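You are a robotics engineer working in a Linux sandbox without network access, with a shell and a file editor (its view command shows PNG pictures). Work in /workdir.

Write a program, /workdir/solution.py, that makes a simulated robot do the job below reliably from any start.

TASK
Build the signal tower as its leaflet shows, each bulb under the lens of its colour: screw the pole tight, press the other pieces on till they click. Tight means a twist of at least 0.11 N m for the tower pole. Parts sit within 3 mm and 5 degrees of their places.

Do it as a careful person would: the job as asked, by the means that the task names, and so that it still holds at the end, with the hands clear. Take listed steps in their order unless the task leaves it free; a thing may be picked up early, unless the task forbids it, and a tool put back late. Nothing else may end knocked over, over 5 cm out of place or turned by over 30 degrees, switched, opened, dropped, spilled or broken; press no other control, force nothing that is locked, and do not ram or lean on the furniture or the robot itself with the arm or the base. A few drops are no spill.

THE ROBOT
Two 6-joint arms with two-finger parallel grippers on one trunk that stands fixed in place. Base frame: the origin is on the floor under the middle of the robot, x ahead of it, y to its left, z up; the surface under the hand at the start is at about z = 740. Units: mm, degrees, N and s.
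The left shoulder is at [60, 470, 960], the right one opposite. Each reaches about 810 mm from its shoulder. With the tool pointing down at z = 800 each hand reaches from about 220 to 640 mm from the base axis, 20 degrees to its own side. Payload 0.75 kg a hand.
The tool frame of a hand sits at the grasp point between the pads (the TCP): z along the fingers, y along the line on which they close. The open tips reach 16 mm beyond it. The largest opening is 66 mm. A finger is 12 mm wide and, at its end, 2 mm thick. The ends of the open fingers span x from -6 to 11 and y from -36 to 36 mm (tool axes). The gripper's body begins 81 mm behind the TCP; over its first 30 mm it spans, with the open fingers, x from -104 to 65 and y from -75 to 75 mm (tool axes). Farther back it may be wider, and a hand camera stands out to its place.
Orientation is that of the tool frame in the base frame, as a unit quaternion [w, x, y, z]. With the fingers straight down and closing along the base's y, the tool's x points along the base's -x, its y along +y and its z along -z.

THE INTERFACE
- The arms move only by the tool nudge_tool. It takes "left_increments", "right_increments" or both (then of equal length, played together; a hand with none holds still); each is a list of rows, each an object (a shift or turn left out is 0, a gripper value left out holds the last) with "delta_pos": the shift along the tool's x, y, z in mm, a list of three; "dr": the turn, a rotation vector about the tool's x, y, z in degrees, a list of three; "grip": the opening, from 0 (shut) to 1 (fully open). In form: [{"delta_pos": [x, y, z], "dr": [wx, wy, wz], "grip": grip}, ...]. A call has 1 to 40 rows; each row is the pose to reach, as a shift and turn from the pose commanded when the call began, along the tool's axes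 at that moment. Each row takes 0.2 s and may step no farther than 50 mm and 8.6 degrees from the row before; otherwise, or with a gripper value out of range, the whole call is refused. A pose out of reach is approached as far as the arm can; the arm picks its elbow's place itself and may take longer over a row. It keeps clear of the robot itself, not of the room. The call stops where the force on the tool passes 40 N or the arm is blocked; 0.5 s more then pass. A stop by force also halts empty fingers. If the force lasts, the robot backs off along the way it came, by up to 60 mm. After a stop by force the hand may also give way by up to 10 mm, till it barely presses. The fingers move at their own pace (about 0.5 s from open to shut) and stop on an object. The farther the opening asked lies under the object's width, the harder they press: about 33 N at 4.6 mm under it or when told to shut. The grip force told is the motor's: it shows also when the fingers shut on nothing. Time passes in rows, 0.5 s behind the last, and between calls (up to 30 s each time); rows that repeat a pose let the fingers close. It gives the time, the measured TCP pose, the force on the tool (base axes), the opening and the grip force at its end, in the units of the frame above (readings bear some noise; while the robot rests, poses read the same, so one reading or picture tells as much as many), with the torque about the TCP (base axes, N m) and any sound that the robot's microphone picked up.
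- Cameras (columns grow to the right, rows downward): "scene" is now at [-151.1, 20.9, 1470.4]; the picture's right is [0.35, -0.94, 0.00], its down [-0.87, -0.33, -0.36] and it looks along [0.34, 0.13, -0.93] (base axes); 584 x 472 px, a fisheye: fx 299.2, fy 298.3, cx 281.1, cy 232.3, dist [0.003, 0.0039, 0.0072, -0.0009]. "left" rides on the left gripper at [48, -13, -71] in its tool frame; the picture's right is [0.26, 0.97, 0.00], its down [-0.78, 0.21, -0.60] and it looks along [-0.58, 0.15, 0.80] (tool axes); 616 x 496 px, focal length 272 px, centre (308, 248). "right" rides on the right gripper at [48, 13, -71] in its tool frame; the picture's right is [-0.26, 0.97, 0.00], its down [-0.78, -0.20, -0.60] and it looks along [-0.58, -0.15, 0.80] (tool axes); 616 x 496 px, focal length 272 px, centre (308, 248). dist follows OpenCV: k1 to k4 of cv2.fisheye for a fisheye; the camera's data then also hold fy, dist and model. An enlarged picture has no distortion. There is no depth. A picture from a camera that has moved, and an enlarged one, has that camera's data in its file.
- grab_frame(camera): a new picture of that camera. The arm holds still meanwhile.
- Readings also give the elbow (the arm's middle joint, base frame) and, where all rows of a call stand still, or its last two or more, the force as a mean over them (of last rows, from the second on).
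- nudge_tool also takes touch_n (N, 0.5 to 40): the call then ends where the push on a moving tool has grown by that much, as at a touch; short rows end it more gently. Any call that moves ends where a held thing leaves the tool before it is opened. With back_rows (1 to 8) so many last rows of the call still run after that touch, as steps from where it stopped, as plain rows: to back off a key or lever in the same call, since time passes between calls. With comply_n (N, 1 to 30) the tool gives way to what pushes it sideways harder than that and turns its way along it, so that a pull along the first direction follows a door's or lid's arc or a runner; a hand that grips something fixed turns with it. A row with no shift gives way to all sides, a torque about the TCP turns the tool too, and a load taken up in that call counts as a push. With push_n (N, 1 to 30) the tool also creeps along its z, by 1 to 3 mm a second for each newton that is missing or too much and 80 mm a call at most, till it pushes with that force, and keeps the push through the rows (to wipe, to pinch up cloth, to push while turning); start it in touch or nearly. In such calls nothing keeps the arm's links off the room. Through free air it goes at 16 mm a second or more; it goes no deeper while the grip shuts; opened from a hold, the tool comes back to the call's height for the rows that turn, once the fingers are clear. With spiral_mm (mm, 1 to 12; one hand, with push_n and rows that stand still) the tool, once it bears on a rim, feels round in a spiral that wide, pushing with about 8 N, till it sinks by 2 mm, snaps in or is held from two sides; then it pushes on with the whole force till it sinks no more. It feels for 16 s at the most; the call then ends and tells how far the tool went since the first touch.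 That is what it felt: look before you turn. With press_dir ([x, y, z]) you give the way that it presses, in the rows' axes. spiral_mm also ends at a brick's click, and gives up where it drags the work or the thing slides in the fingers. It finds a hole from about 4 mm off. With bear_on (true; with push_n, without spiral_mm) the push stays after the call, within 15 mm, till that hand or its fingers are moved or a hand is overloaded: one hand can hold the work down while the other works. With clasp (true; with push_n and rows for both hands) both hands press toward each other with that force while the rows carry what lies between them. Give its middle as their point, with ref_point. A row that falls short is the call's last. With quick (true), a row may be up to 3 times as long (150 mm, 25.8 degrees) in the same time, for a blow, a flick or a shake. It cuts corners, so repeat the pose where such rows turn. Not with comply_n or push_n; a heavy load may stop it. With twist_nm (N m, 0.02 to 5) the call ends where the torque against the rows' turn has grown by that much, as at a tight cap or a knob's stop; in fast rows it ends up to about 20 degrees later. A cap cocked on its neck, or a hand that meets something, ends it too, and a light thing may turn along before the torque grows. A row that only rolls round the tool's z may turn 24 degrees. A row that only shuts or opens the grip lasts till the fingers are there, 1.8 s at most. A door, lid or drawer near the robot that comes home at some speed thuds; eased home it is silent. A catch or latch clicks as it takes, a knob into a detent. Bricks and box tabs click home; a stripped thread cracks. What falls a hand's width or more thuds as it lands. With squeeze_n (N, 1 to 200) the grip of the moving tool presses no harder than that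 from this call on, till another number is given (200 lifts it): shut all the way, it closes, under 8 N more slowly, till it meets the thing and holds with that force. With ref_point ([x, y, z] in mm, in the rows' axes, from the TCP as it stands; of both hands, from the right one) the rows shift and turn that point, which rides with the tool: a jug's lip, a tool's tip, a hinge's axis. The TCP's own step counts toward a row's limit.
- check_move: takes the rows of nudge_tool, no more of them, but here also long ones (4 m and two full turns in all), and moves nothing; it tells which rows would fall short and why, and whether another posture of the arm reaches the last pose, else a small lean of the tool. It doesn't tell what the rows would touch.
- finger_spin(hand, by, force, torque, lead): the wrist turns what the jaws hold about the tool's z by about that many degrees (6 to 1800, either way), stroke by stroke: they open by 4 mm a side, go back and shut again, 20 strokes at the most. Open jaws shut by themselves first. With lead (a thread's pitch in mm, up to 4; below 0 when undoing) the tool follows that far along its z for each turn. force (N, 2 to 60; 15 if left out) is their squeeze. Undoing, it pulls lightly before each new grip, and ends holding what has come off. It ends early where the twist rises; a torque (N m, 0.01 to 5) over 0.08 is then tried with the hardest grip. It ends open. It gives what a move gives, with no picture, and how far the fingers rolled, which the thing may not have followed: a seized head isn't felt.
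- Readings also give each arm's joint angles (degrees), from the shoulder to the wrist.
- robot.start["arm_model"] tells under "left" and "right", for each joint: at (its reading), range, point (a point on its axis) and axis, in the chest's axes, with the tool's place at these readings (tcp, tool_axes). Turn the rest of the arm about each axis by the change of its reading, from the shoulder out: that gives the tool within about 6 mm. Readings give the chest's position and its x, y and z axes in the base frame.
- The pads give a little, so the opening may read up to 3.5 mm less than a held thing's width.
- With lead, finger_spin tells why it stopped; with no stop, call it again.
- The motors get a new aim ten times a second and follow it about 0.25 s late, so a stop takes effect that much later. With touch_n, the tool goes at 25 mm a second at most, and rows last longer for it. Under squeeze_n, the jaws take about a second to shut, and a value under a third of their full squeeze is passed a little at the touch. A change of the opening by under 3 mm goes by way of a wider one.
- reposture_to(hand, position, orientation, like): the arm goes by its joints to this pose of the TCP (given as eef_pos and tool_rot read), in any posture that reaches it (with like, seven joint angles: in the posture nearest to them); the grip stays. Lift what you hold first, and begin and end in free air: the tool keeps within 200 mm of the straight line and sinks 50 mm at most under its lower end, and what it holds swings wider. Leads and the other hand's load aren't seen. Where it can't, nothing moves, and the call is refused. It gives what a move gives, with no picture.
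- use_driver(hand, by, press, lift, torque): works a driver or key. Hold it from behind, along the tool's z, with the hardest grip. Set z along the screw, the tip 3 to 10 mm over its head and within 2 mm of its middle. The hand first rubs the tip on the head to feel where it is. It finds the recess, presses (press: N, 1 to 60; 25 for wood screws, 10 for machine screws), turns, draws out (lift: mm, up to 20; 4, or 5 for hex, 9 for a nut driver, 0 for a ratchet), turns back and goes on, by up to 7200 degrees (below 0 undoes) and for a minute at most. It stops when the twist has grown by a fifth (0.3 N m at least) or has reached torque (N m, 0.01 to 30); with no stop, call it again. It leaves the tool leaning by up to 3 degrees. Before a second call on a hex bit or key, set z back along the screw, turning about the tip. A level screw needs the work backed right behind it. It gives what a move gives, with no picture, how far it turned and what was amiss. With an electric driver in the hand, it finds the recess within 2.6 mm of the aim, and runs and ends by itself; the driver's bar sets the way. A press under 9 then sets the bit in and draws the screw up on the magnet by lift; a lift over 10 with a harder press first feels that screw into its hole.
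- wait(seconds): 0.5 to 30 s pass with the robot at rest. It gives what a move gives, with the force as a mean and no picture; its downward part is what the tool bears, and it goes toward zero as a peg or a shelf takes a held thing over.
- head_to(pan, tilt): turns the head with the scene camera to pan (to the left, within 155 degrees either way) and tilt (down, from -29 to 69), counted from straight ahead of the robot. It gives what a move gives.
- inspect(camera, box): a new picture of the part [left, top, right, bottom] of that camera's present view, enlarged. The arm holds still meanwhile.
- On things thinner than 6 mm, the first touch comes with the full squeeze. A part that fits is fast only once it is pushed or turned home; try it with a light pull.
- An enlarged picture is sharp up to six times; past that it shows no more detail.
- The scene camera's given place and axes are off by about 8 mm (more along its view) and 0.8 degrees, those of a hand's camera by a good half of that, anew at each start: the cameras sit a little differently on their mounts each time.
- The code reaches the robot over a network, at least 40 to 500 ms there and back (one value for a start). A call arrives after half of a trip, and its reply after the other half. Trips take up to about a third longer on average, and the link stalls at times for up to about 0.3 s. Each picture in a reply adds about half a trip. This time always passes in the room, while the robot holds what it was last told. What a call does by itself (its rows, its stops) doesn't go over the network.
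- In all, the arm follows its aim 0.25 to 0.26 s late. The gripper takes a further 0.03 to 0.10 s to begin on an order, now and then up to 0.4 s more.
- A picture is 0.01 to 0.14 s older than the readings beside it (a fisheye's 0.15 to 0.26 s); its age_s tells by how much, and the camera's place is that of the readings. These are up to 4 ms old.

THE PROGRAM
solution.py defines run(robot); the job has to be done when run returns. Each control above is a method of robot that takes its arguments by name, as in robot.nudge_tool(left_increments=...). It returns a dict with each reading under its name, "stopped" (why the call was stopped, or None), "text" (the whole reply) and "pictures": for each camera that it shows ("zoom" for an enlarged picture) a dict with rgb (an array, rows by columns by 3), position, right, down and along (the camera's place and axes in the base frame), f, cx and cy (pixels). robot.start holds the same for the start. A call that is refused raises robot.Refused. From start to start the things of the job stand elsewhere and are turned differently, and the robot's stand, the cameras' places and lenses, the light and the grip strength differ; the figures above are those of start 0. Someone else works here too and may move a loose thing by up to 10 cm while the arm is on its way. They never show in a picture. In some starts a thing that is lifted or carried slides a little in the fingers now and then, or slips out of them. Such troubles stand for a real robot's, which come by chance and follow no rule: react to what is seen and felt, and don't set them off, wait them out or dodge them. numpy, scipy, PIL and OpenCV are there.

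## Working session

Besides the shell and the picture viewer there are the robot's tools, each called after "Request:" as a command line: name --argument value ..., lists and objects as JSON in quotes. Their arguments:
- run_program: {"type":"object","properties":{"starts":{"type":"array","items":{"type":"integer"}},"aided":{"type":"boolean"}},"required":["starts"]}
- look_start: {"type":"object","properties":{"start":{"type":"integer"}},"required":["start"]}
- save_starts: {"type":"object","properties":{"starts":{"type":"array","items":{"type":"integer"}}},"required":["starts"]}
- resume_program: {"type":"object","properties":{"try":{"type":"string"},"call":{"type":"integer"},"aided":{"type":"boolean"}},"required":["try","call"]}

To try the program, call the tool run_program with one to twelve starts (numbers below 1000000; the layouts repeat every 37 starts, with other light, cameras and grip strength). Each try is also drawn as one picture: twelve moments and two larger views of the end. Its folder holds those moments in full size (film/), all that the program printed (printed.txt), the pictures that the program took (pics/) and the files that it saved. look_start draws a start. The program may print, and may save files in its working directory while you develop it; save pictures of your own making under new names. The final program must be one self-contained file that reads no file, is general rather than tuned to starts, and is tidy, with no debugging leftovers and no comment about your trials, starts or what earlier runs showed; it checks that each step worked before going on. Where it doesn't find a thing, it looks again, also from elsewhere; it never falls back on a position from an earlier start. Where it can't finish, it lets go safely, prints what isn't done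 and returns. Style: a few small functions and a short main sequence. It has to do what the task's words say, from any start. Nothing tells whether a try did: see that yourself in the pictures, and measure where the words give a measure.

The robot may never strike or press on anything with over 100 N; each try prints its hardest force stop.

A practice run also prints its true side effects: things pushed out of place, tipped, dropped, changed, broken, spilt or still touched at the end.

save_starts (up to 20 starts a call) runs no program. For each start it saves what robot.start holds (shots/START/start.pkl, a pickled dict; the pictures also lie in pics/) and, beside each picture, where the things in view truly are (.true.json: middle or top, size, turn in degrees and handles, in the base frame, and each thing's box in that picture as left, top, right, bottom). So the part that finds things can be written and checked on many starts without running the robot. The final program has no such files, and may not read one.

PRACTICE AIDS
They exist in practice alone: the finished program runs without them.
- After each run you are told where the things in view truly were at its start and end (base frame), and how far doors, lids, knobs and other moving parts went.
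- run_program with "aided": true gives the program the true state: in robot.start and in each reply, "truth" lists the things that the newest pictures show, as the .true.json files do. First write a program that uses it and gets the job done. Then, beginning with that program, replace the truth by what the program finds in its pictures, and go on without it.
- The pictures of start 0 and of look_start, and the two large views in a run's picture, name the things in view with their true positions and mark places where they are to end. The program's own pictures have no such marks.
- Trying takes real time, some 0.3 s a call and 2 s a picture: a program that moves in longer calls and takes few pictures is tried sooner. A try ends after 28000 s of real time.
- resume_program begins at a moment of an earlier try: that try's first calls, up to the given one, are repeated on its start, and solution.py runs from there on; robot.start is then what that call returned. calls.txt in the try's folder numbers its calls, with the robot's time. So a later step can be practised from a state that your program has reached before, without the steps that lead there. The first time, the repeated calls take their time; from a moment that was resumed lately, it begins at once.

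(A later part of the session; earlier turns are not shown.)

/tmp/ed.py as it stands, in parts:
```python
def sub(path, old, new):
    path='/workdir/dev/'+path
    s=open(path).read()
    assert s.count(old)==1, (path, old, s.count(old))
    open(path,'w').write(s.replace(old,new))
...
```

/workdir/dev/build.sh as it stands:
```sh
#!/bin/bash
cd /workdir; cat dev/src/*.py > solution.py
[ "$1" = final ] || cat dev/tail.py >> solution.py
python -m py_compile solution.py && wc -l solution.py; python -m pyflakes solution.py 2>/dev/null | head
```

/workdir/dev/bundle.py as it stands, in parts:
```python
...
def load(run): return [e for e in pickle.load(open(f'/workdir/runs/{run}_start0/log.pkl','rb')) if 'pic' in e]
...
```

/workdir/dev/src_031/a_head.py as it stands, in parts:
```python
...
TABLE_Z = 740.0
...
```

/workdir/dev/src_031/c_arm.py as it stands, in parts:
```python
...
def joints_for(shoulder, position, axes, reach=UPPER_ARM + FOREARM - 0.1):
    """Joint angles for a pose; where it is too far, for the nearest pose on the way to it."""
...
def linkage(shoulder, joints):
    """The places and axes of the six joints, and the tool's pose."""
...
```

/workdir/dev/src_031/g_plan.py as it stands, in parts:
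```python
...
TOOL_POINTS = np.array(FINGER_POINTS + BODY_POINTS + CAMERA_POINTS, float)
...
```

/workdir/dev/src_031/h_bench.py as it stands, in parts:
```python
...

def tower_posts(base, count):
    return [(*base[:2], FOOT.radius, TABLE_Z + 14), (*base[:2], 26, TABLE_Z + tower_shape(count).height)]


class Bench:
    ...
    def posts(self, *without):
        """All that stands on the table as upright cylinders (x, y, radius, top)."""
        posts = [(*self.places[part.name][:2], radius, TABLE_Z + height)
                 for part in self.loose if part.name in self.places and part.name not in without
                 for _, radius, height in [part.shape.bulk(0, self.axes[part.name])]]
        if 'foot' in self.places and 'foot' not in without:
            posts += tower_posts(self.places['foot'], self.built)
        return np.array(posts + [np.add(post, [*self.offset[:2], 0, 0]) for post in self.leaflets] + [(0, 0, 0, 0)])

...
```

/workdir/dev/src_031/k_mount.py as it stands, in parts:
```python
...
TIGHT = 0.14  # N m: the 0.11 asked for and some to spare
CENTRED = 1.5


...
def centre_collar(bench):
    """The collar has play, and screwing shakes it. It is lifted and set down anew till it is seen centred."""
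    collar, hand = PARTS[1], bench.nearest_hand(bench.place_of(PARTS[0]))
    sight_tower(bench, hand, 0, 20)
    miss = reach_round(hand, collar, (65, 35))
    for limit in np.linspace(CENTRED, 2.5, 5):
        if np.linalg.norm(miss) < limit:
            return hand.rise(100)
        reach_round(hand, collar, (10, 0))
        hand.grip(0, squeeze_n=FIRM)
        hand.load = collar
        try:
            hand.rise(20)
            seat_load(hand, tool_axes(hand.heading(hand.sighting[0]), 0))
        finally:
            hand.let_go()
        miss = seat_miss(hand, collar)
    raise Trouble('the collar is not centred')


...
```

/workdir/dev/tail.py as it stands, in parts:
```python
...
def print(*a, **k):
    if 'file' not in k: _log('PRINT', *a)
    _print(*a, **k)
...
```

```bash
cd /workdir && python - <<'E'
import pickle
T=pickle.load(open('shots/12/T.pkl','rb')); print(T['foot collar'])
E
grep -n "SEAT_MISS.*collar\|MOUNT\|PRESS_HOME" runs/031_start49/log.txt | cut -c1-150 | head -40
```

```text
{'name': 'foot collar', 'centre': [299.0, 47.0, 747.0], 'size': [56.0, 56.0, 15.0], 'yaw': 56.0, 'tilt': 0, 'foot_top_z': [740.0, 755.0], 'box': [155, 0, 217, 27]}
86:#83 t153 c31 MOUNT  collar
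118:#106 t187 c38 PRESS_HOME left 0 -> True collar(330 -50 767 t1) foot(329 -51 740 t0)
121:#109 t191 c38 MOUNT  pole
202:#174 t342 c95 PRESS_HOME left 0 -> False pole(332 -54 777 t2) foot(329 -51 740 t0)
228:#190 t368 c99 PRESS_HOME left 0 -> True pole(330 -53 779 t1) foot(329 -51 740 t0)
316:#257 t505 c106 SEAT_MISS right collar 0.000 -> [ 1.9  0.2 -0.2] collar(328 -55 754 t0) foot(326 -55 740 t0)
322:#259 t508 c107 SEAT_MISS right collar -0.162 -> [2.  0.2 0.1] collar(328 -55 754 t0) foot(326 -55 740 t0)
328:#261 t512 c108 SEAT_MISS right collar 0.000 -> [2.  0.2 0.3] collar(328 -55 754 t0) foot(326 -55 740 t0)
333:#263 t515 c109 SEAT_MISS right collar 0.335 -> [2.  0.2 0.4] collar(328 -55 754 t0) foot(326 -55 740 t0)
344:#270 t526 c110 PRESS_HOME right 0 -> False collar(326 -55 774 t1) foot(326 -55 740 t0)
376:#291 t564 c116 PRESS_HOME right 0 -> True collar(331 -50 767 t0) foot(331 -50 740 t0)
382:#295 t567 c116 SEAT_MISS right collar -> [-0.9 -1.1  0.5] collar(330 -51 754 t0) foot(331 -50 740 t0)
384:#296 t570 c117 MOUNT  housing
436:#330 t626 c125 PRESS_HOME right 0 -> True housing(331 -50 831 t0) foot(331 -50 740 t0)
439:#333 t630 c125 MOUNT  green bulb
480:#357 t669 c134 PRESS_HOME right 1 -> True green bulb(331 -50 867 t0) foot(331 -50 740 t0)
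493:#368 t685 c134 MOUNT  green lens
539:#402 t748 c144 PRESS_HOME left 0 -> True green lens(331 -50 861 t0) foot(331 -50 740 t0)
550:#413 t762 c144 MOUNT  amber bulb
608:#452 t837 c157 PRESS_HOME right 3 -> True amber bulb(331 -48 908 t0) foot(331 -50 740 t0)
611:#455 t841 c157 MOUNT  amber lens
656:#485 t896 c169 PRESS_HOME right 4 -> True amber lens(331 -49 898 t0) foot(331 -50 740 t0)
659:#488 t900 c169 MOUNT  red bulb
698:#514 t954 c180 PRESS_HOME left 1 -> True red bulb(332 -50 948 t0) foot(331 -50 740 t0)
701:#517 t958 c180 MOUNT  red lens
755:#552 t1025 c194 PRESS_HOME right 5 -> True red lens(331 -50 939 t0) foot(331 -50 740 t0)
758:#555 t1029 c194 MOUNT  buzzer
801:#585 t1086 c204 PRESS_HOME left 2 -> True buzzer(331 -50 979 t0) foot(331 -50 740 t0)
804:#588 t1090 c204 MOUNT  cover
835:#612 t1132 c210 PRESS_HOME left 3 -> True cover(330 -50 1005 t0) foot(331 -50 740 t0)
```

```bash
cd /workdir && grep -l "robot's body" runs/0[23]*/log.txt | tr '\n' ' '; python - <<'E'
exec(open('/workdir/dev/load.py').read())
import re
for d in sorted(glob.glob('runs/02[6-9]_start*')+glob.glob('runs/03*_start*')):
    if not os.path.exists(d+'/moves.pkl'): continue
    ns=[int(l.split()[0][1:]) for l in open(d+'/log.txt') if "robot's body" in l]
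    M=pickle.load(open(d+'/moves.pkl','rb')); low=None
    for m in M:
        sh=np.array([60,470 if m['side']=='left' else -470,960.])
        p,a=m['poses'][-1]; P=p+TOOL_POINTS@a.T; pl=linkage(sh,joints_for(sh,p,a))[0]
        k=P[:,0].argmin()
        if m['n'] in ns: print(d[5:],m['n'],m['chain'][1:4],'tcp',p,'minx',P[k],'wrist',pl[3], 'lowest near', P[(P[:,0]<230)][:,2].min() if (P[:,0]<230).any() else None)
        elif P[k,0]<215 and P[k,2]<900 and (low is None or P[k,0]+P[k,2]<low[0][0]+low[0][2]): low=P[k],pl[3]
    if low is not None: print('   ok',d[5:],*low)
E
```

```text
runs/027_start6/log.txt runs/031_start6/log.txt    ok 026_start0 [ 187.9 -334.3  858.2] [ 237.8 -310.9  959.4]
   ok 026_start3 [213.8  17.3 898.2] [287.8  27.5 991.3]
   ok 026_start5 [198.2 172.  856.3] [242.7 147.6 959.9]
   ok 026_start6 [179.1 -25.1 840.5] [210.9 -94.6 932.1]
   ok 026_start7 [172.1  21.1 874.1] [280.2  37.3 991.4]
   ok 026_start8 [ 187.1 -164.5  859.8] [ 266.6 -177.7  947.7]
   ok 027_start0 [204.9 276.6 854.1] [280.3 285.3 946.2]
   ok 027_start2 [174.3 -85.6 856.1] [249.  -73.9 948.5]
   ok 027_start3 [ 214.7 -284.2  893.8] [ 257.1 -310.5  997.7]
   ok 027_start4 [135.3  31.4 861.8] [ 62.8 -46.5 915.7]
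   ok 027_start5 [198.9 159.7 868.7] [268.4 195.4 958.9]
027_start6 197 ['settle', 'g', 'close_on'] tcp [268.2 -57.9 785.6] minx [150.4 -58.2 844.7] wrist [166.6 -87.7 955. ] lowest near 797.3445784230668
027_start6 198 ['settle', 'g', 'close_on'] tcp [270.8 -55.1 794. ] minx [152.5 -56.2 851.9] wrist [167.6 -87.4 961.9] lowest near 810.385847024583
027_start6 199 ['settle', 'g', 'close_on'] tcp [270.8 -55.1 794. ] minx [152.5 -56.2 851.9] wrist [167.6 -87.4 961.9] lowest near 810.385847024583
027_start6 201 ['settle', 'g', 'close_on'] tcp [280.8 -52.  781.8] minx [162.7 -52.4 840.1] wrist [178.1 -82.6 950.3] lowest near 798.8808716728995
027_start6 202 ['settle', 'g', 'close_on'] tcp [281.5 -52.3 781.1] minx [163.4 -52.9 839.6] wrist [179.  -83.  949.8] lowest near 798.3326104257114
027_start6 203 ['settle', 'g', 'close_on'] tcp [281.5 -52.3 781.1] minx [163.4 -52.9 839.6] wrist [179.  -83.  949.8] lowest near 798.3326104257114
027_start6 205 ['settle', 'g', 'close_on'] tcp [288.  -50.  770.6] minx [170.1 -50.  829.3] wrist [185.9 -79.5 939.7] lowest near 788.3188986183014
027_start6 206 ['settle', 'g', 'close_on'] tcp [288.  -50.4 769.9] minx [170.2 -50.7 828.8] wrist [186.3 -80.4 939.1] lowest near 787.6580729687234
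027_start6 207 ['settle', 'g', 'close_on'] tcp [288.  -50.4 769.9] minx [170.2 -50.7 828.8] wrist [186.3 -80.4 939.1] lowest near 787.6580729687234
027_start6 209 ['settle', 'g', 'close_on'] tcp [292.9 -48.4 762.3] minx [175.1 -48.3 821.2] wrist [191.1 -77.6 931.6] lowest near 780.218371122249
027_start6 210 ['settle', 'g', 'close_on'] tcp [293.2 -48.9 761.5] minx [175.6 -49.  820.7] wrist [191.9 -78.3 931. ] lowest near 779.5948297627875
027_start6 211 ['settle', 'g', 'close_on'] tcp [293.2 -48.9 761.5] minx [175.6 -49.  820.7] wrist [191.9 -78.3 931. ] lowest near 779.5948297627875
   ok 027_start6 [151.6 -55.4 855.6] [166.6 -87.  965.5]
   ok 027_start7 [ 181.4 -114.5  862.9] [ 251.2 -140.4  956.1]
   ok 027_start8 [ 182.9 -137.7  866.8] [ 255.8 -169.4  955.9]
   ok 028_start0 [196.2 218.7 844.2] [241.6 238.7 948.2]
   ok 028_start2 [158.8  30.4 841.9] [173.5   6.2 976. ]
   ok 028_start4 [ 201.1 -144.7  859.7] [ 270.3 -175.6  951.9]
   ok 028_start5 [191.7 -84.2 778.5] [ 183.8 -118.8  888.2]
   ok 028_start6 [ 201.6 -300.6  825.9] [ 237.2 -331.9  931. ]
   ok 028_start7 [ 180.9 -114.2  861.1] [ 250.6 -139.6  954.6]
   ok 028_start8 [185.2 -82.6 778.7] [228.4 -73.5 908.5]
   ok 029_start10 [201.3 -40.5 846. ] [247.9 -21.9 949.8]
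   ok 029_start11 [207.5  92.2 856.3] [275.9  55.2 946.8]
   ok 029_start12 [196.2  60.6 809.6] [224.5 -13.4 898.9]
   ok 029_start17 [195.4 228.  850.6] [242.  250.2 953.7]
   ok 029_start20 [ 212.9 -237.8  860.3] [ 256.  -256.1  965.6]
   ok 029_start21 [ 206.3 -105.9  893. ] [ 260.5 -116.   994.3]
   ok 030_start22 [214.2 -96.8 853. ] [280.  -61.2 946. ]
   ok 030_start23 [ 193.  -102.2  859.1] [265.2 -66.1 947. ]
   ok 030_start24 [183.9 -82.5 852.1] [249.5 -46.8 945.2]
   ok 030_start25 [ 123.  -259.2  859.4] [  95.1 -216.1  962.7]
   ok 030_start27 [204.3 245.5 846.4] [246.5 268.8 951.1]
   ok 030_start28 [186.1 201.5 862.2] [249.8 237.3 956.5]
   ok 030_start29 [210.4 -19.  875.2] [316.2   5.5 993. ]
   ok 030_start30 [171.9 118.3 866. ] [251.  132.  954.3]
   ok 030_start31 [ 203.6 -244.3  844.8] [ 245.9 -263.7  950.3]
   ok 030_start32 [ 205.9 -151.3  851.2] [ 268.8 -182.4  947.7]
   ok 030_start33 [199.6 -66.5 868.3] [273.1 -82.6 960.9]
   ok 031_start0 [186.  219.9 834. ] [217.9 244.9 941.9]
   ok 031_start22 [ 210.5 -165.8  842.7] [ 250.9 -138.3  947.1]
   ok 031_start34 [212.7 180.6 854. ] [273.2 222.1 948.1]
   ok 031_start35 [213.3 136.7 860.2] [281.2 170.  952.6]
   ok 031_start4 [ 202.  -142.8  857.3] [ 271.3 -172.9  949.6]
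   ok 031_start49 [190.3  51.  815.3] [219.7 -22.4 904.7]
031_start6 193 ['settle', 'g', 'close_on'] tcp [267.5 -56.7 783.7] minx [150.1 -56.  843.4] wrist [166.7 -85.  953.8] lowest near 795.4289772660608
031_start6 194 ['settle', 'g', 'close_on'] tcp [271.7 -54.7 793.5] minx [153.5 -55.5 851.7] wrist [168.9 -86.1 961.8] lowest near 810.2955404558992
031_start6 195 ['settle', 'g', 'close_on'] tcp [271.7 -54.7 793.5] minx [153.5 -55.5 851.7] wrist [168.9 -86.1 961.8] lowest near 810.2955404558992
031_start6 197 ['settle', 'g', 'close_on'] tcp [281.3 -51.7 781.2] minx [163.2 -51.9 839.6] wrist [178.7 -81.6 949.9] lowest near 798.5885382010852
031_start6 198 ['settle', 'g', 'close_on'] tcp [281.7 -52.  780.6] minx [163.7 -52.3 839.2] wrist [179.3 -82.1 949.4] lowest near 798.0559972811004
031_start6 199 ['settle', 'g', 'close_on'] tcp [281.7 -52.  780.6] minx [163.7 -52.3 839.2] wrist [179.3 -82.1 949.4] lowest near 798.0559972811004
   ok 031_start6 [158.3 -30.3 849. ] [177.7 -56.4 959.7]
   ok 031_start8 [ 185.2 -136.5  862.5] [ 257.7 -167.7  952. ]
```

```bash
cd /workdir/dev && python - <<'E'
import sys; sys.path.insert(0,'/tmp')
from ed import *
sub('src/h_bench.py', '''def tower_posts(base, count):''', '''TRUNK_POSTS = [(120, y, 50, TABLE_Z + 90) for y in range(-400, 401, 50)]


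def tower_posts(base, count):''')
sub('src/h_bench.py', '''for post in self.leaflets] + [(0, 0, 0, 0)])''', '''for post in self.leaflets] + TRUNK_POSTS)''')
sub('src/h_bench.py', '''"""All that stands on the table as upright cylinders (x, y, radius, top)."""''', '''"""All that the arms must keep clear of, as upright cylinders (x, y, radius, top)."""''')
sub('src/k_mount.py', 'CENTRED = 1.5\n', '')
sub('src/k_mount.py', 'np.linspace(CENTRED, 2.5, 5)', 'np.linspace(1.3, 2.2, 6)')
E
cd /workdir; grep -H "not in the fingers\|left the tool\|slipped\|thud" runs/0[12]*/log.txt runs/03[01]*/log.txt 2>/dev/null | grep -v "028_\|030_start22" | cut -c1-200 | head -30;  (python dev/plansim.py 0 3 6 7 8 12 > /tmp/p1.txt & python dev/plansim.py 13 15 21 30 31 36 > /tmp/p2.txt; wait); cat /tmp/p1.txt /tmp/p2.txt | cut -c1-260
```

```text
runs/025_start9/log.txt:#348 t648 c82    !! None ['heard: thud, thud, thud, thud']
runs/026_start2/log.txt:#74 t123 c28 PRINT Trouble: the pole is not in the fingers as it should be
runs/026_start4/log.txt:#77 t134 c35 PRINT Trouble: the pole is not in the fingers as it should be
runs/026_start7/log.txt:#263 t519 c60    !! stopped in row 3 (left hand): the held thing left the tool; the commanded pose is now the measured one ['stopped in row 3 (left hand): the held thing left t
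runs/026_start7/log.txt:#263 t519 c60 PRINT Trouble: the left arm was stopped: stopped in row 3 (left hand): the held thing left the tool; the commanded pose is now the measured one
runs/027_start2/log.txt:#347 t627 c105    !!  stopped in row 8 (right hand): the held thing left the tool; the comma ['heard: thud']
runs/027_start2/log.txt:#347 t627 c105 PRINT Trouble: the right arm was stopped: stopped in row 8 (right hand): the held thing left the tool; the commanded pose is now the measured one.
runs/027_start2/log.txt:#418 t780 c151    !!  stopped in row 8 (right hand): the held thing left the tool; the comma []
runs/027_start2/log.txt:#418 t780 c151 PRINT Trouble: the right arm was stopped: stopped in row 8 (right hand): the held thing left the tool; the commanded pose is now the measured one.
runs/027_start6/log.txt:#508 t1110 c176    !!   ['heard: thud']
0 7s [430. -75.] [384.  -8.] [577. 564.] drag R0/0 R8/2 R8/0 L16/0 R12/1 L16/1 L16/1 R12/1 L16/0 R16/1 R16/0 L20/1
3 10s [480. -75.] [328.  -8.] [548. 534.] [way green bulb L0/1 3] drag R0/0 L8/0 R8/0 R16/0 L16/2 L16/0 L28/3 R16/0 L16/0 R12/1 R16/0 L16/1
6 38s [430. -75.] [368. -16.] [575. 549.] drag R0/0 L24/2 R8/0 L16/1 R24/4 L16/0 L20/1 R16/0 L16/0 R16/0 L32/3 L20/5
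7 4s [430.  75.] [288.  40.] [487. 559.] drag L0/0 L8/0 R8/0 L12/1 R16/0 L20/1 L16/1 L16/0 L16/1 R16/0 R16/0 L16/0
8 9s [ 480. -125.] [304.  48.] [487. 573.] [way collar L8/0 0] drag R0/0 L8/0 R28/5 L16/0 R16/1 L16/0 L16/0 R16/0 L24/1 R16/0 R16/0 L16/0
12 61s [480.  75.] [328. -48.] [583. 500.] [way amber bulb R8/2 2] [way buzzer L4/0 1] drag L20/1 L8/0 [relay inf pole R44/6 7] L8/1 R16/1 R20/1 L16/0 R16/0 R24/1 L12/1 R16/1 L20/1 L20/1
13 71s [530.  25.] [376.  -8.] [573. 560.] [way collar L12/0 0] [way amber bulb L8/4 4] drag R32/2 L8/0 L8/0 L16/1 [relay 25 green bulb R44/14 14] L16/0 L16/0 L16/0 R16/0 R16/0 R16/0 L16/0
15 55s [530. -25.] [376. -16.] [580. 553.] drag R20/1 L8/0 L8/0 L16/0 R16/0 L16/0 L16/0 R32/3 R48/15 R16/0 R16/0 L24/2
21 16s [480. -25.] [328.  40.] [507. 576.] [way buzzer R4/1 1] drag R12/1 R8/0 R28/3 R16/1 R16/5 L16/0 L16/0 L28/3 L16/0 R16/0 R16/0 L16/0
30 10s [430. -25.] [384.  -8.] [577. 564.] drag R0/0 L8/1 R12/1 L8/2 R16/1 L16/0 L16/1 R16/0 L16/1 R16/1 R16/0 L20/1
31 5s [480. -25.] [320. -32.] [565. 509.] drag R12/1 L8/0 R8/0 L16/1 R12/1 L16/0 R16/1 R16/0 L16/0 R36/3 L16/0 L32/3
36 39s [530.  75.] [376.  16.] [553. 580.] [way cover L8/2 2] drag L12/1 L8/0 R20/12 L16/1 L16/1 L16/0 L16/0 R16/0 L16/1 R24/1 R16/0 L16/0
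```

```bash
cd /workdir && dev/build.sh && cp -r dev/src dev/src_032
```

```text
1700 solution.py
```

Request:
run_program --starts '[39,40,42,43,44,50,52,53,55,57,58,60]' --aided true

```text
start 39: the program ran to its end; ended at 825 s after 470 calls; force stops 0; side effects: none; picture: runs/032_start39/film.png
truly, at the start (base frame, mm): foot collar middle [344.0, 198.0, 747.0], turned 39.0 degrees; tower pole middle [507.0, 282.0, 772.0], turned 157.0 degrees; terminal housing middle [361.0, -94.0, 765.0], turned -73.0 degrees; green bulb middle [270.0, -125.0, 754.0], turned -99.0 degrees; green lens middle [584.0, 342.0, 767.0], turned -154.0 degrees; amber bulb middle [292.0, 70.0, 754.0], turned -62.0 degrees; amber lens middle [537.0, -131.0, 767.0], turned 162.0 degrees; red bulb middle [298.0, 314.0, 754.0], turned -68.0 degrees; red lens middle [548.0, 142.0, 767.0], turned -120.0 degrees; tower buzzer middle [513.0, -33.0, 756.0], turned 98.0 degrees; top cover middle [327.0, 2.0, 748.0], turned 110.0 degrees; tower foot middle [430.0, 75.0, 758.0], turned -90.0 degrees; signal tower leaflet middle [729.0, 66.0, 873.0], turned -92.0 degrees; clamp plate middle [680.0, 505.0, 744.0], turned 0.0 degrees
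truly, at the end (base frame, mm): foot collar middle [411.0, 45.0, 761.0], turned 28.0 degrees; tower pole middle [412.0, 44.0, 796.0], turned 124.0 degrees; terminal housing middle [412.0, 44.0, 840.0], turned -60.0 degrees; green lens middle [412.0, 44.0, 878.0], turned 170.0 degrees; amber lens middle [412.0, 44.0, 918.0], turned -176.0 degrees; red lens middle [412.0, 44.0, 958.0], turned -136.0 degrees; tower buzzer middle [412.0, 44.0, 987.0], turned 95.0 degrees; top cover middle [412.0, 44.0, 1005.0], turned 75.0 degrees; hose coupling middle [530.0, 615.0, 752.0], turned -90.0 degrees
The signal tower is built.

start 40: the program ran to its end; ended at 994 s after 493 calls; force stops 0; side effects: none; picture: runs/032_start40/film.png
truly, at the start (base frame, mm): foot collar middle [337.0, 239.0, 747.0], turned 10.0 degrees; tower pole middle [632.0, -292.0, 772.0], turned 143.0 degrees; terminal housing middle [343.0, -112.0, 765.0], turned 69.0 degrees; green bulb middle [354.0, -20.0, 754.0], turned 78.0 degrees; green lens middle [375.0, 99.0, 767.0], turned -177.0 degrees; amber lens middle [494.0, -209.0, 767.0], turned -97.0 degrees; red bulb middle [484.0, 200.0, 754.0], turned 90.0 degrees; red lens middle [317.0, -308.0, 767.0], turned 100.0 degrees; tower buzzer middle [393.0, -212.0, 756.0], turned -3.0 degrees; top cover middle [551.0, 104.0, 748.0], turned -25.0 degrees; tower foot middle [480.0, -75.0, 758.0], turned -90.0 degrees; signal tower leaflet middle [728.0, 36.0, 873.0], turned -95.0 degrees
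truly, at the end (base frame, mm): foot collar middle [317.0, 13.0, 761.0], turned -49.0 degrees; tower pole middle [317.0, 12.0, 796.0], turned 177.0 degrees; terminal housing middle [317.0, 12.0, 840.0], turned 80.0 degrees; green bulb middle [317.0, 12.0, 870.0], turned 135.0 degrees; green lens middle [317.0, 12.0, 878.0], turned -173.0 degrees; amber lens middle [317.0, 12.0, 918.0], turned -62.0 degrees; red bulb middle [317.0, 12.0, 950.0], turned 62.0 degrees; red lens middle [317.0, 12.0, 958.0], turned 136.0 degrees; tower buzzer middle [317.0, 12.0, 987.0], turned 21.0 degrees; top cover middle [317.0, 12.0, 1005.0], turned -49.0 degrees
Trouble: the green bulb is not where it was.
The signal tower is built.

start 42: the program ran to its end; ended at 916 s after 520 calls; force stops 0; side effects: none; picture: runs/032_start42/film.png
truly, at the start (base frame, mm): foot collar middle [355.0, 354.0, 747.0], turned -114.0 degrees; tower pole middle [385.0, -47.0, 772.0], turned 31.0 degrees; terminal housing middle [495.0, 270.0, 765.0], turned 134.0 degrees; green bulb middle [353.0, -156.0, 754.0], turned -176.0 degrees; green lens middle [298.0, 148.0, 767.0], turned 58.0 degrees; amber bulb middle [422.0, 183.0, 754.0], turned 139.0 degrees; amber lens middle [451.0, -208.0, 767.0], turned -142.0 degrees; red bulb middle [399.0, 104.0, 754.0], turned 98.0 degrees; red lens middle [330.0, 46.0, 767.0], turned -133.0 degrees; tower buzzer middle [455.0, -124.0, 756.0], turned 158.0 degrees; top cover middle [520.0, 160.0, 748.0], turned -76.0 degrees; tower foot middle [480.0, 25.0, 758.0], turned -90.0 degrees
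truly, at the end (base frame, mm): foot collar middle [394.0, -21.0, 761.0], turned -156.0 degrees; tower pole middle [395.0, -21.0, 796.0], turned 27.0 degrees; terminal housing middle [395.0, -21.0, 840.0], turned 104.0 degrees; green lens middle [395.0, -21.0, 878.0], turned 56.0 degrees; amber bulb middle [395.0, -21.0, 910.0], turned 123.0 degrees; amber lens middle [395.0, -21.0, 918.0], turned -123.0 degrees; red bulb middle [395.0, -21.0, 950.0], turned 135.0 degrees; red lens middle [395.0, -21.0, 958.0], turned -82.0 degrees; tower buzzer middle [395.0, -21.0, 987.0], turned 138.0 degrees; top cover middle [395.0, -21.0, 1005.0], turned -96.0 degrees; hose coupling middle [580.0, 565.0, 752.0], turned -90.0 degrees
The signal tower is built.

start 43: the program ran to its end; ended at 1223 s after 532 calls; force stops 0; side effects: none; picture: runs/032_start43/film.png
truly, at the start (base frame, mm): foot collar middle [521.0, 233.0, 747.0], turned 180.0 degrees; tower pole middle [305.0, -329.0, 772.0], turned 142.0 degrees; terminal housing middle [278.0, 57.0, 765.0], turned 50.0 degrees; green bulb middle [300.0, -50.0, 754.0], turned 66.0 degrees; green lens middle [343.0, 180.0, 767.0], turned -49.0 degrees; amber bulb middle [511.0, 146.0, 754.0], turned -70.0 degrees; amber lens middle [403.0, -257.0, 767.0], turned -103.0 degrees; red bulb middle [345.0, 105.0, 754.0], turned -161.0 degrees; red lens middle [493.0, -195.0, 767.0], turned -13.0 degrees; tower buzzer middle [538.0, 41.0, 756.0], turned 150.0 degrees; top cover middle [442.0, 38.0, 748.0], turned 2.0 degrees; tower foot middle [430.0, -75.0, 758.0], turned -90.0 degrees; signal tower leaflet middle [718.0, -80.0, 873.0], turned -98.0 degrees; hose coupling middle [530.0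, 465.0, 752.0], turned -90.0 degrees; clamp plate middle [680.0, 355.0, 744.0], turned 0.0 degrees
truly, at the end (base frame, mm): foot collar middle [366.0, -13.0, 761.0], turned 136.0 degrees; tower pole middle [366.0, -12.0, 796.0], turned 159.0 degrees; terminal housing middle [366.0, -12.0, 840.0], turned 86.0 degrees; green lens middle [366.0, -12.0, 878.0], turned -59.0 degrees; amber bulb middle [366.0, -12.0, 910.0], turned -92.0 degrees; amber lens middle [366.0, -12.0, 918.0], turned -78.0 degrees; red bulb middle [366.0, -12.0, 950.0], turned -179.0 degrees; red lens middle [366.0, -12.0, 958.0], turned 12.0 degrees; tower buzzer middle [366.0, -12.0, 987.0], turned 134.0 degrees; top cover middle [366.0, -12.0, 1005.0], turned -6.0 degrees; hose coupling middle [530.0, 465.0, 752.0], turned -90.0 degrees
Trouble: the cover is not where it was.
Trouble: the cover is not where it was.
Trouble: no hand can bring the cover to the tower.
Trouble: no hand can bring the cover to the tower.
Trouble: no hand can bring the cover to the tower.
The signal tower is built.

start 44: the program ran to its end; ended at 1033 s after 525 calls; force stops 0; side effects: none; picture: runs/032_start44/film.png
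truly, at the start (base frame, mm): foot collar middle [413.0, 232.0, 747.0], turned 159.0 degrees; tower pole middle [432.0, -126.0, 772.0], turned 144.0 degrees; terminal housing middle [327.0, 325.0, 765.0], turned 162.0 degrees; green bulb middle [329.0, -180.0, 754.0], turned -43.0 degrees; green lens middle [530.0, 131.0, 767.0], turned 128.0 degrees; amber bulb middle [330.0, 408.0, 754.0], turned 109.0 degrees; amber lens middle [506.0, 283.0, 767.0], turned 150.0 degrees; red bulb middle [287.0, 384.0, 754.0], turned 1.0 degrees; red lens middle [281.0, -96.0, 767.0], turned 43.0 degrees; tower buzzer middle [397.0, -25.0, 756.0], turned -137.0 degrees; top cover middle [290.0, 154.0, 748.0], turned -64.0 degrees; tower foot middle [430.0, 75.0, 758.0], turned -90.0 degrees
truly, at the end (base frame, mm): foot collar middle [284.0, 30.0, 761.0], turned 105.0 degrees; tower pole middle [284.0, 29.0, 796.0], turned 155.0 degrees; terminal housing middle [284.0, 29.0, 840.0], turned 152.0 degrees; green lens middle [284.0, 29.0, 878.0], turned 100.0 degrees; amber bulb middle [284.0, 29.0, 910.0], turned 12.0 degrees; amber lens middle [284.0, 29.0, 918.0], turned 107.0 degrees; red bulb middle [284.0, 29.0, 950.0], turned -87.0 degrees; red lens middle [284.0, 29.0, 958.0], turned 64.0 degrees; tower buzzer middle [284.0, 29.0, 987.0], turned -125.0 degrees; top cover middle [284.0, 29.0, 1005.0], turned -73.0 degrees
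The signal tower is built.

start 50: the program ran to its end; ended at 1219 s after 552 calls; force stops 0; side effects: none; picture: runs/032_start50/film.png
truly, at the start (base frame, mm): foot collar middle [413.0, -32.0, 747.0], turned -80.0 degrees; tower pole middle [444.0, 95.0, 772.0], turned 65.0 degrees; terminal housing middle [479.0, 217.0, 765.0], turned 134.0 degrees; green bulb middle [655.0, -84.0, 754.0], turned -61.0 degrees; green lens middle [525.0, 317.0, 767.0], turned 68.0 degrees; amber bulb middle [401.0, 41.0, 754.0], turned 33.0 degrees; amber lens middle [498.0, -167.0, 767.0], turned -38.0 degrees; red bulb middle [650.0, 73.0, 754.0], turned 18.0 degrees; red lens middle [388.0, -147.0, 767.0], turned -81.0 degrees; tower buzzer middle [546.0, -84.0, 756.0], turned 164.0 degrees; top cover middle [570.0, 205.0, 748.0], turned 151.0 degrees; tower foot middle [530.0, 25.0, 758.0], turned -90.0 degrees
truly, at the end (base frame, mm): foot collar middle [371.0, 6.0, 761.0], turned -148.0 degrees; tower pole middle [370.0, 6.0, 796.0], turned 8.0 degrees; terminal housing middle [370.0, 6.0, 840.0], turned 109.0 degrees; green lens middle [370.0, 6.0, 878.0], turned 31.0 degrees; amber bulb middle [370.0, 6.0, 910.0], turned -104.0 degrees; amber lens middle [370.0, 6.0, 918.0], turned -16.0 degrees; red bulb middle [370.0, 6.0, 950.0], turned -18.0 degrees; red lens middle [370.0, 6.0, 958.0], turned -69.0 degrees; tower buzzer middle [370.0, 6.0, 987.0], turned -177.0 degrees; top cover middle [370.0, 6.0, 1005.0], turned 125.0 degrees
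Trouble: the collar is not where it was.
The signal tower is built.

start 52: the program ran to its end; ended at 869 s after 337 calls; force stops 0; side effects: none; picture: runs/032_start52/film.png
truly, at the start (base frame, mm): foot collar middle [426.0, 89.0, 747.0], turned 103.0 degrees; tower pole middle [541.0, 111.0, 772.0], turned -104.0 degrees; terminal housing middle [446.0, 205.0, 765.0], turned 100.0 degrees; green bulb middle [348.0, -156.0, 754.0], turned 17.0 degrees; green lens middle [582.0, 243.0, 767.0], turned -119.0 degrees; amber bulb middle [413.0, 352.0, 754.0], turned 46.0 degrees; amber lens middle [626.0, -209.0, 767.0], turned 111.0 degrees; red bulb middle [615.0, -8.0, 754.0], turned 143.0 degrees; red lens middle [438.0, -287.0, 767.0], turned -139.0 degrees; tower buzzer middle [469.0, -164.0, 756.0], turned 42.0 degrees; top cover middle [607.0, 123.0, 748.0], turned -165.0 degrees; tower foot middle [530.0, -25.0, 758.0], turned -90.0 degrees
truly, at the end (base frame, mm): foot collar middle [367.0, -18.0, 761.0], turned 84.0 degrees; tower pole middle [368.0, -18.0, 796.0], turned -132.0 degrees; terminal housing middle [360.0, -145.0, 765.0], turned 69.0 degrees; green bulb middle [360.0, -145.0, 796.0], turned 12.0 degrees; green lens middle [582.0, 243.0, 767.0], turned -119.0 degrees; amber bulb middle [413.0, 352.0, 754.0], turned 46.0 degrees; amber lens middle [626.0, -209.0, 767.0], turned 111.0 degrees; red lens middle [438.0, -287.0, 767.0], turned -139.0 degrees; tower buzzer middle [469.0, -164.0, 756.0], turned 42.0 degrees; top cover middle [592.0, 66.0, 748.0], turned -169.0 degrees
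Trouble: the tower is not seen under the green bulb.
Trouble: the foot is not where it was.
Trouble: the foot is not where it was.
Trouble: the foot is not where it was.
Trouble: the foot is not where it was.
Trouble: the foot is not where it was.
Not done: g failed. Not mounted: green bulb, green lens, amber bulb, amber lens, red bulb, red lens, buzzer, cover.

start 53: the program ran to its end; ended at 850 s after 469 calls; force stops 0; side effects: none; picture: runs/032_start53/film.png
truly, at the start (base frame, mm): foot collar middle [502.0, 182.0, 747.0], turned 2.0 degrees; tower pole middle [603.0, 152.0, 772.0], turned -113.0 degrees; terminal housing middle [421.0, 7.0, 765.0], turned 72.0 degrees; green lens middle [390.0, 307.0, 767.0], turned 157.0 degrees; amber bulb middle [359.0, 108.0, 754.0], turned 0.0 degrees; amber lens middle [408.0, -98.0, 767.0], turned -63.0 degrees; red bulb middle [505.0, 254.0, 754.0], turned -153.0 degrees; red lens middle [503.0, -115.0, 767.0], turned 43.0 degrees; tower buzzer middle [354.0, 182.0, 756.0], turned -106.0 degrees; top cover middle [498.0, 340.0, 748.0], turned 67.0 degrees; tower foot middle [530.0, 25.0, 758.0], turned -90.0 degrees
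truly, at the end (base frame, mm): foot collar middle [371.0, -3.0, 761.0], turned -12.0 degrees; tower pole middle [371.0, -3.0, 796.0], turned -142.0 degrees; terminal housing middle [371.0, -3.0, 840.0], turned 78.0 degrees; green lens middle [371.0, -3.0, 878.0], turned 130.0 degrees; amber bulb middle [371.0, -3.0, 910.0], turned 19.0 degrees; amber lens middle [371.0, -3.0, 918.0], turned -69.0 degrees; red bulb middle [371.0, -3.0, 950.0], turned -168.0 degrees; red lens middle [371.0, -3.0, 958.0], turned 61.0 degrees; tower buzzer middle [371.0, -3.0, 987.0], turned -119.0 degrees; top cover middle [371.0, -3.0, 1005.0], turned 23.0 degrees
The signal tower is built.

start 55: the program ran to its end; ended at 1016 s after 544 calls; force stops 0; side effects: none; picture: runs/032_start55/film.png
truly, at the start (base frame, mm): foot collar middle [471.0, 228.0, 747.0], turned -24.0 degrees; tower pole middle [435.0, -35.0, 772.0], turned -165.0 degrees; terminal housing middle [580.0, -112.0, 765.0], turned -115.0 degrees; green bulb middle [457.0, -259.0, 754.0], turned 63.0 degrees; green lens middle [467.0, 67.0, 767.0], turned -52.0 degrees; amber bulb middle [380.0, -58.0, 754.0], turned -35.0 degrees; amber lens middle [426.0, -365.0, 767.0], turned 107.0 degrees; red bulb middle [324.0, -208.0, 754.0], turned 102.0 degrees; red lens middle [576.0, -282.0, 767.0], turned -130.0 degrees; tower buzzer middle [324.0, -56.0, 756.0], turned 178.0 degrees; top cover middle [553.0, 65.0, 748.0], turned 54.0 degrees; tower foot middle [480.0, -125.0, 758.0], turned -90.0 degrees
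truly, at the end (base frame, mm): foot collar middle [344.0, 61.0, 761.0], turned -55.0 degrees; tower pole middle [345.0, 59.0, 796.0], turned -173.0 degrees; terminal housing middle [345.0, 59.0, 840.0], turned -58.0 degrees; green bulb middle [345.0, 59.0, 870.0], turned 139.0 degrees; green lens middle [345.0, 59.0, 878.0], turned 13.0 degrees; amber bulb middle [345.0, 59.0, 910.0], turned 51.0 degrees; amber lens middle [345.0, 59.0, 918.0], turned 161.0 degrees; red bulb middle [345.0, 59.0, 950.0], turned 121.0 degrees; red lens middle [345.0, 59.0, 958.0], turned -86.0 degrees; tower buzzer middle [345.0, 59.0, 987.0], turned 169.0 degrees; top cover middle [345.0, 59.0, 1005.0], turned 41.0 degrees
The signal tower is built.

start 57: the program ran to its end; ended at 980 s after 548 calls; force stops 0; side effects: none; picture: runs/032_start57/film.png
truly, at the start (base frame, mm): foot collar middle [501.0, 173.0, 747.0], turned -70.0 degrees; tower pole middle [474.0, -411.0, 772.0], turned -37.0 degrees; terminal housing middle [313.0, -257.0, 765.0], turned -40.0 degrees; green bulb middle [361.0, -188.0, 754.0], turned -161.0 degrees; green lens middle [559.0, 8.0, 767.0], turned 129.0 degrees; amber bulb middle [381.0, -44.0, 754.0], turned -52.0 degrees; amber lens middle [410.0, -258.0, 767.0], turned 70.0 degrees; red bulb middle [362.0, 110.0, 754.0], turned -142.0 degrees; red lens middle [653.0, -113.0, 767.0], turned 131.0 degrees; tower buzzer middle [582.0, -317.0, 756.0], turned -119.0 degrees; top cover middle [420.0, -119.0, 748.0], turned 148.0 degrees; tower foot middle [530.0, -175.0, 758.0], turned -90.0 degrees
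truly, at the end (base frame, mm): foot collar middle [368.0, -11.0, 761.0], turned -95.0 degrees; tower pole middle [368.0, -11.0, 796.0], turned 19.0 degrees; terminal housing middle [368.0, -11.0, 840.0], turned 2.0 degrees; green bulb middle [368.0, -11.0, 870.0], turned -91.0 degrees; green lens middle [368.0, -11.0, 878.0], turned 114.0 degrees; amber bulb middle [368.0, -11.0, 910.0], turned -97.0 degrees; amber lens middle [368.0, -11.0, 918.0], turned 92.0 degrees; red bulb middle [368.0, -11.0, 950.0], turned -167.0 degrees; red lens middle [368.0, -11.0, 958.0], turned 155.0 degrees; tower buzzer middle [368.0, -11.0, 987.0], turned -77.0 degrees; top cover middle [368.0, -11.0, 1005.0], turned 146.0 degrees
The signal tower is built.

start 58: the program ran to its end; ended at 820 s after 473 calls; force stops 0; side effects: none; picture: runs/032_start58/film.png
truly, at the start (base frame, mm): foot collar middle [428.0, -216.0, 747.0], turned -157.0 degrees; tower pole middle [594.0, -268.0, 772.0], turned -21.0 degrees; terminal housing middle [308.0, -78.0, 765.0], turned -10.0 degrees; green bulb middle [569.0, -96.0, 754.0], turned -47.0 degrees; green lens middle [399.0, 256.0, 767.0], turned 97.0 degrees; amber bulb middle [456.0, 71.0, 754.0], turned -66.0 degrees; amber lens middle [597.0, 152.0, 767.0], turned 1.0 degrees; red bulb middle [457.0, 173.0, 754.0], turned 83.0 degrees; red lens middle [496.0, -126.0, 767.0], turned 70.0 degrees; tower buzzer middle [349.0, 4.0, 756.0], turned 3.0 degrees; top cover middle [546.0, 82.0, 748.0], turned -87.0 degrees; tower foot middle [480.0, -25.0, 758.0], turned -90.0 degrees; hose coupling middle [580.0, 515.0, 752.0], turned -90.0 degrees
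truly, at the end (base frame, mm): foot collar middle [320.0, 44.0, 761.0], turned -140.0 degrees; tower pole middle [319.0, 44.0, 796.0], turned 10.0 degrees; terminal housing middle [319.0, 44.0, 840.0], turned 38.0 degrees; green lens middle [319.0, 44.0, 878.0], turned 67.0 degrees; amber bulb middle [319.0, 44.0, 910.0], turned -65.0 degrees; amber lens middle [319.0, 44.0, 918.0], turned -13.0 degrees; red bulb middle [319.0, 44.0, 950.0], turned 59.0 degrees; red lens middle [319.0, 44.0, 958.0], turned 95.0 degrees; tower buzzer middle [319.0, 44.0, 987.0], turned -39.0 degrees; top cover middle [319.0, 44.0, 1005.0], turned -112.0 degrees; hose coupling middle [580.0, 515.0, 752.0], turned -90.0 degrees
The signal tower is built.

start 60: the program ran to its end; ended at 961 s after 515 calls; force stops 0; side effects: none; picture: runs/032_start60/film.png
truly, at the start (base frame, mm): foot collar middle [341.0, 270.0, 747.0], turned -54.0 degrees; tower pole middle [295.0, 138.0, 772.0], turned -84.0 degrees; terminal housing middle [443.0, 267.0, 765.0], turned 0.0 degrees; green bulb middle [300.0, -238.0, 754.0], turned -44.0 degrees; green lens middle [318.0, 21.0, 767.0], turned -132.0 degrees; amber bulb middle [418.0, 199.0, 754.0], turned 37.0 degrees; amber lens middle [496.0, -158.0, 767.0], turned -160.0 degrees; red bulb middle [396.0, 153.0, 754.0], turned 142.0 degrees; red lens middle [293.0, -159.0, 767.0], turned 177.0 degrees; tower buzzer middle [379.0, -90.0, 756.0], turned -173.0 degrees; top cover middle [545.0, 89.0, 748.0], turned 88.0 degrees; tower foot middle [430.0, 25.0, 758.0], turned -90.0 degrees; signal tower leaflet middle [717.0, 5.0, 873.0], turned -91.0 degrees
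truly, at the end (base frame, mm): foot collar middle [316.0, 4.0, 761.0], turned -88.0 degrees; tower pole middle [315.0, 4.0, 796.0], turned -106.0 degrees; terminal housing middle [315.0, 4.0, 840.0], turned -3.0 degrees; green lens middle [315.0, 4.0, 878.0], turned -133.0 degrees; amber bulb middle [315.0, 4.0, 910.0], turned 58.0 degrees; amber lens middle [315.0, 4.0, 918.0], turned -133.0 degrees; red bulb middle [315.0, 4.0, 950.0], turned 126.0 degrees; red lens middle [315.0, 4.0, 958.0], turned -174.0 degrees; tower buzzer middle [315.0, 4.0, 987.0], turned -176.0 degrees; top cover middle [315.0, 4.0, 1005.0], turned 66.0 degrees
The signal tower is built.
```

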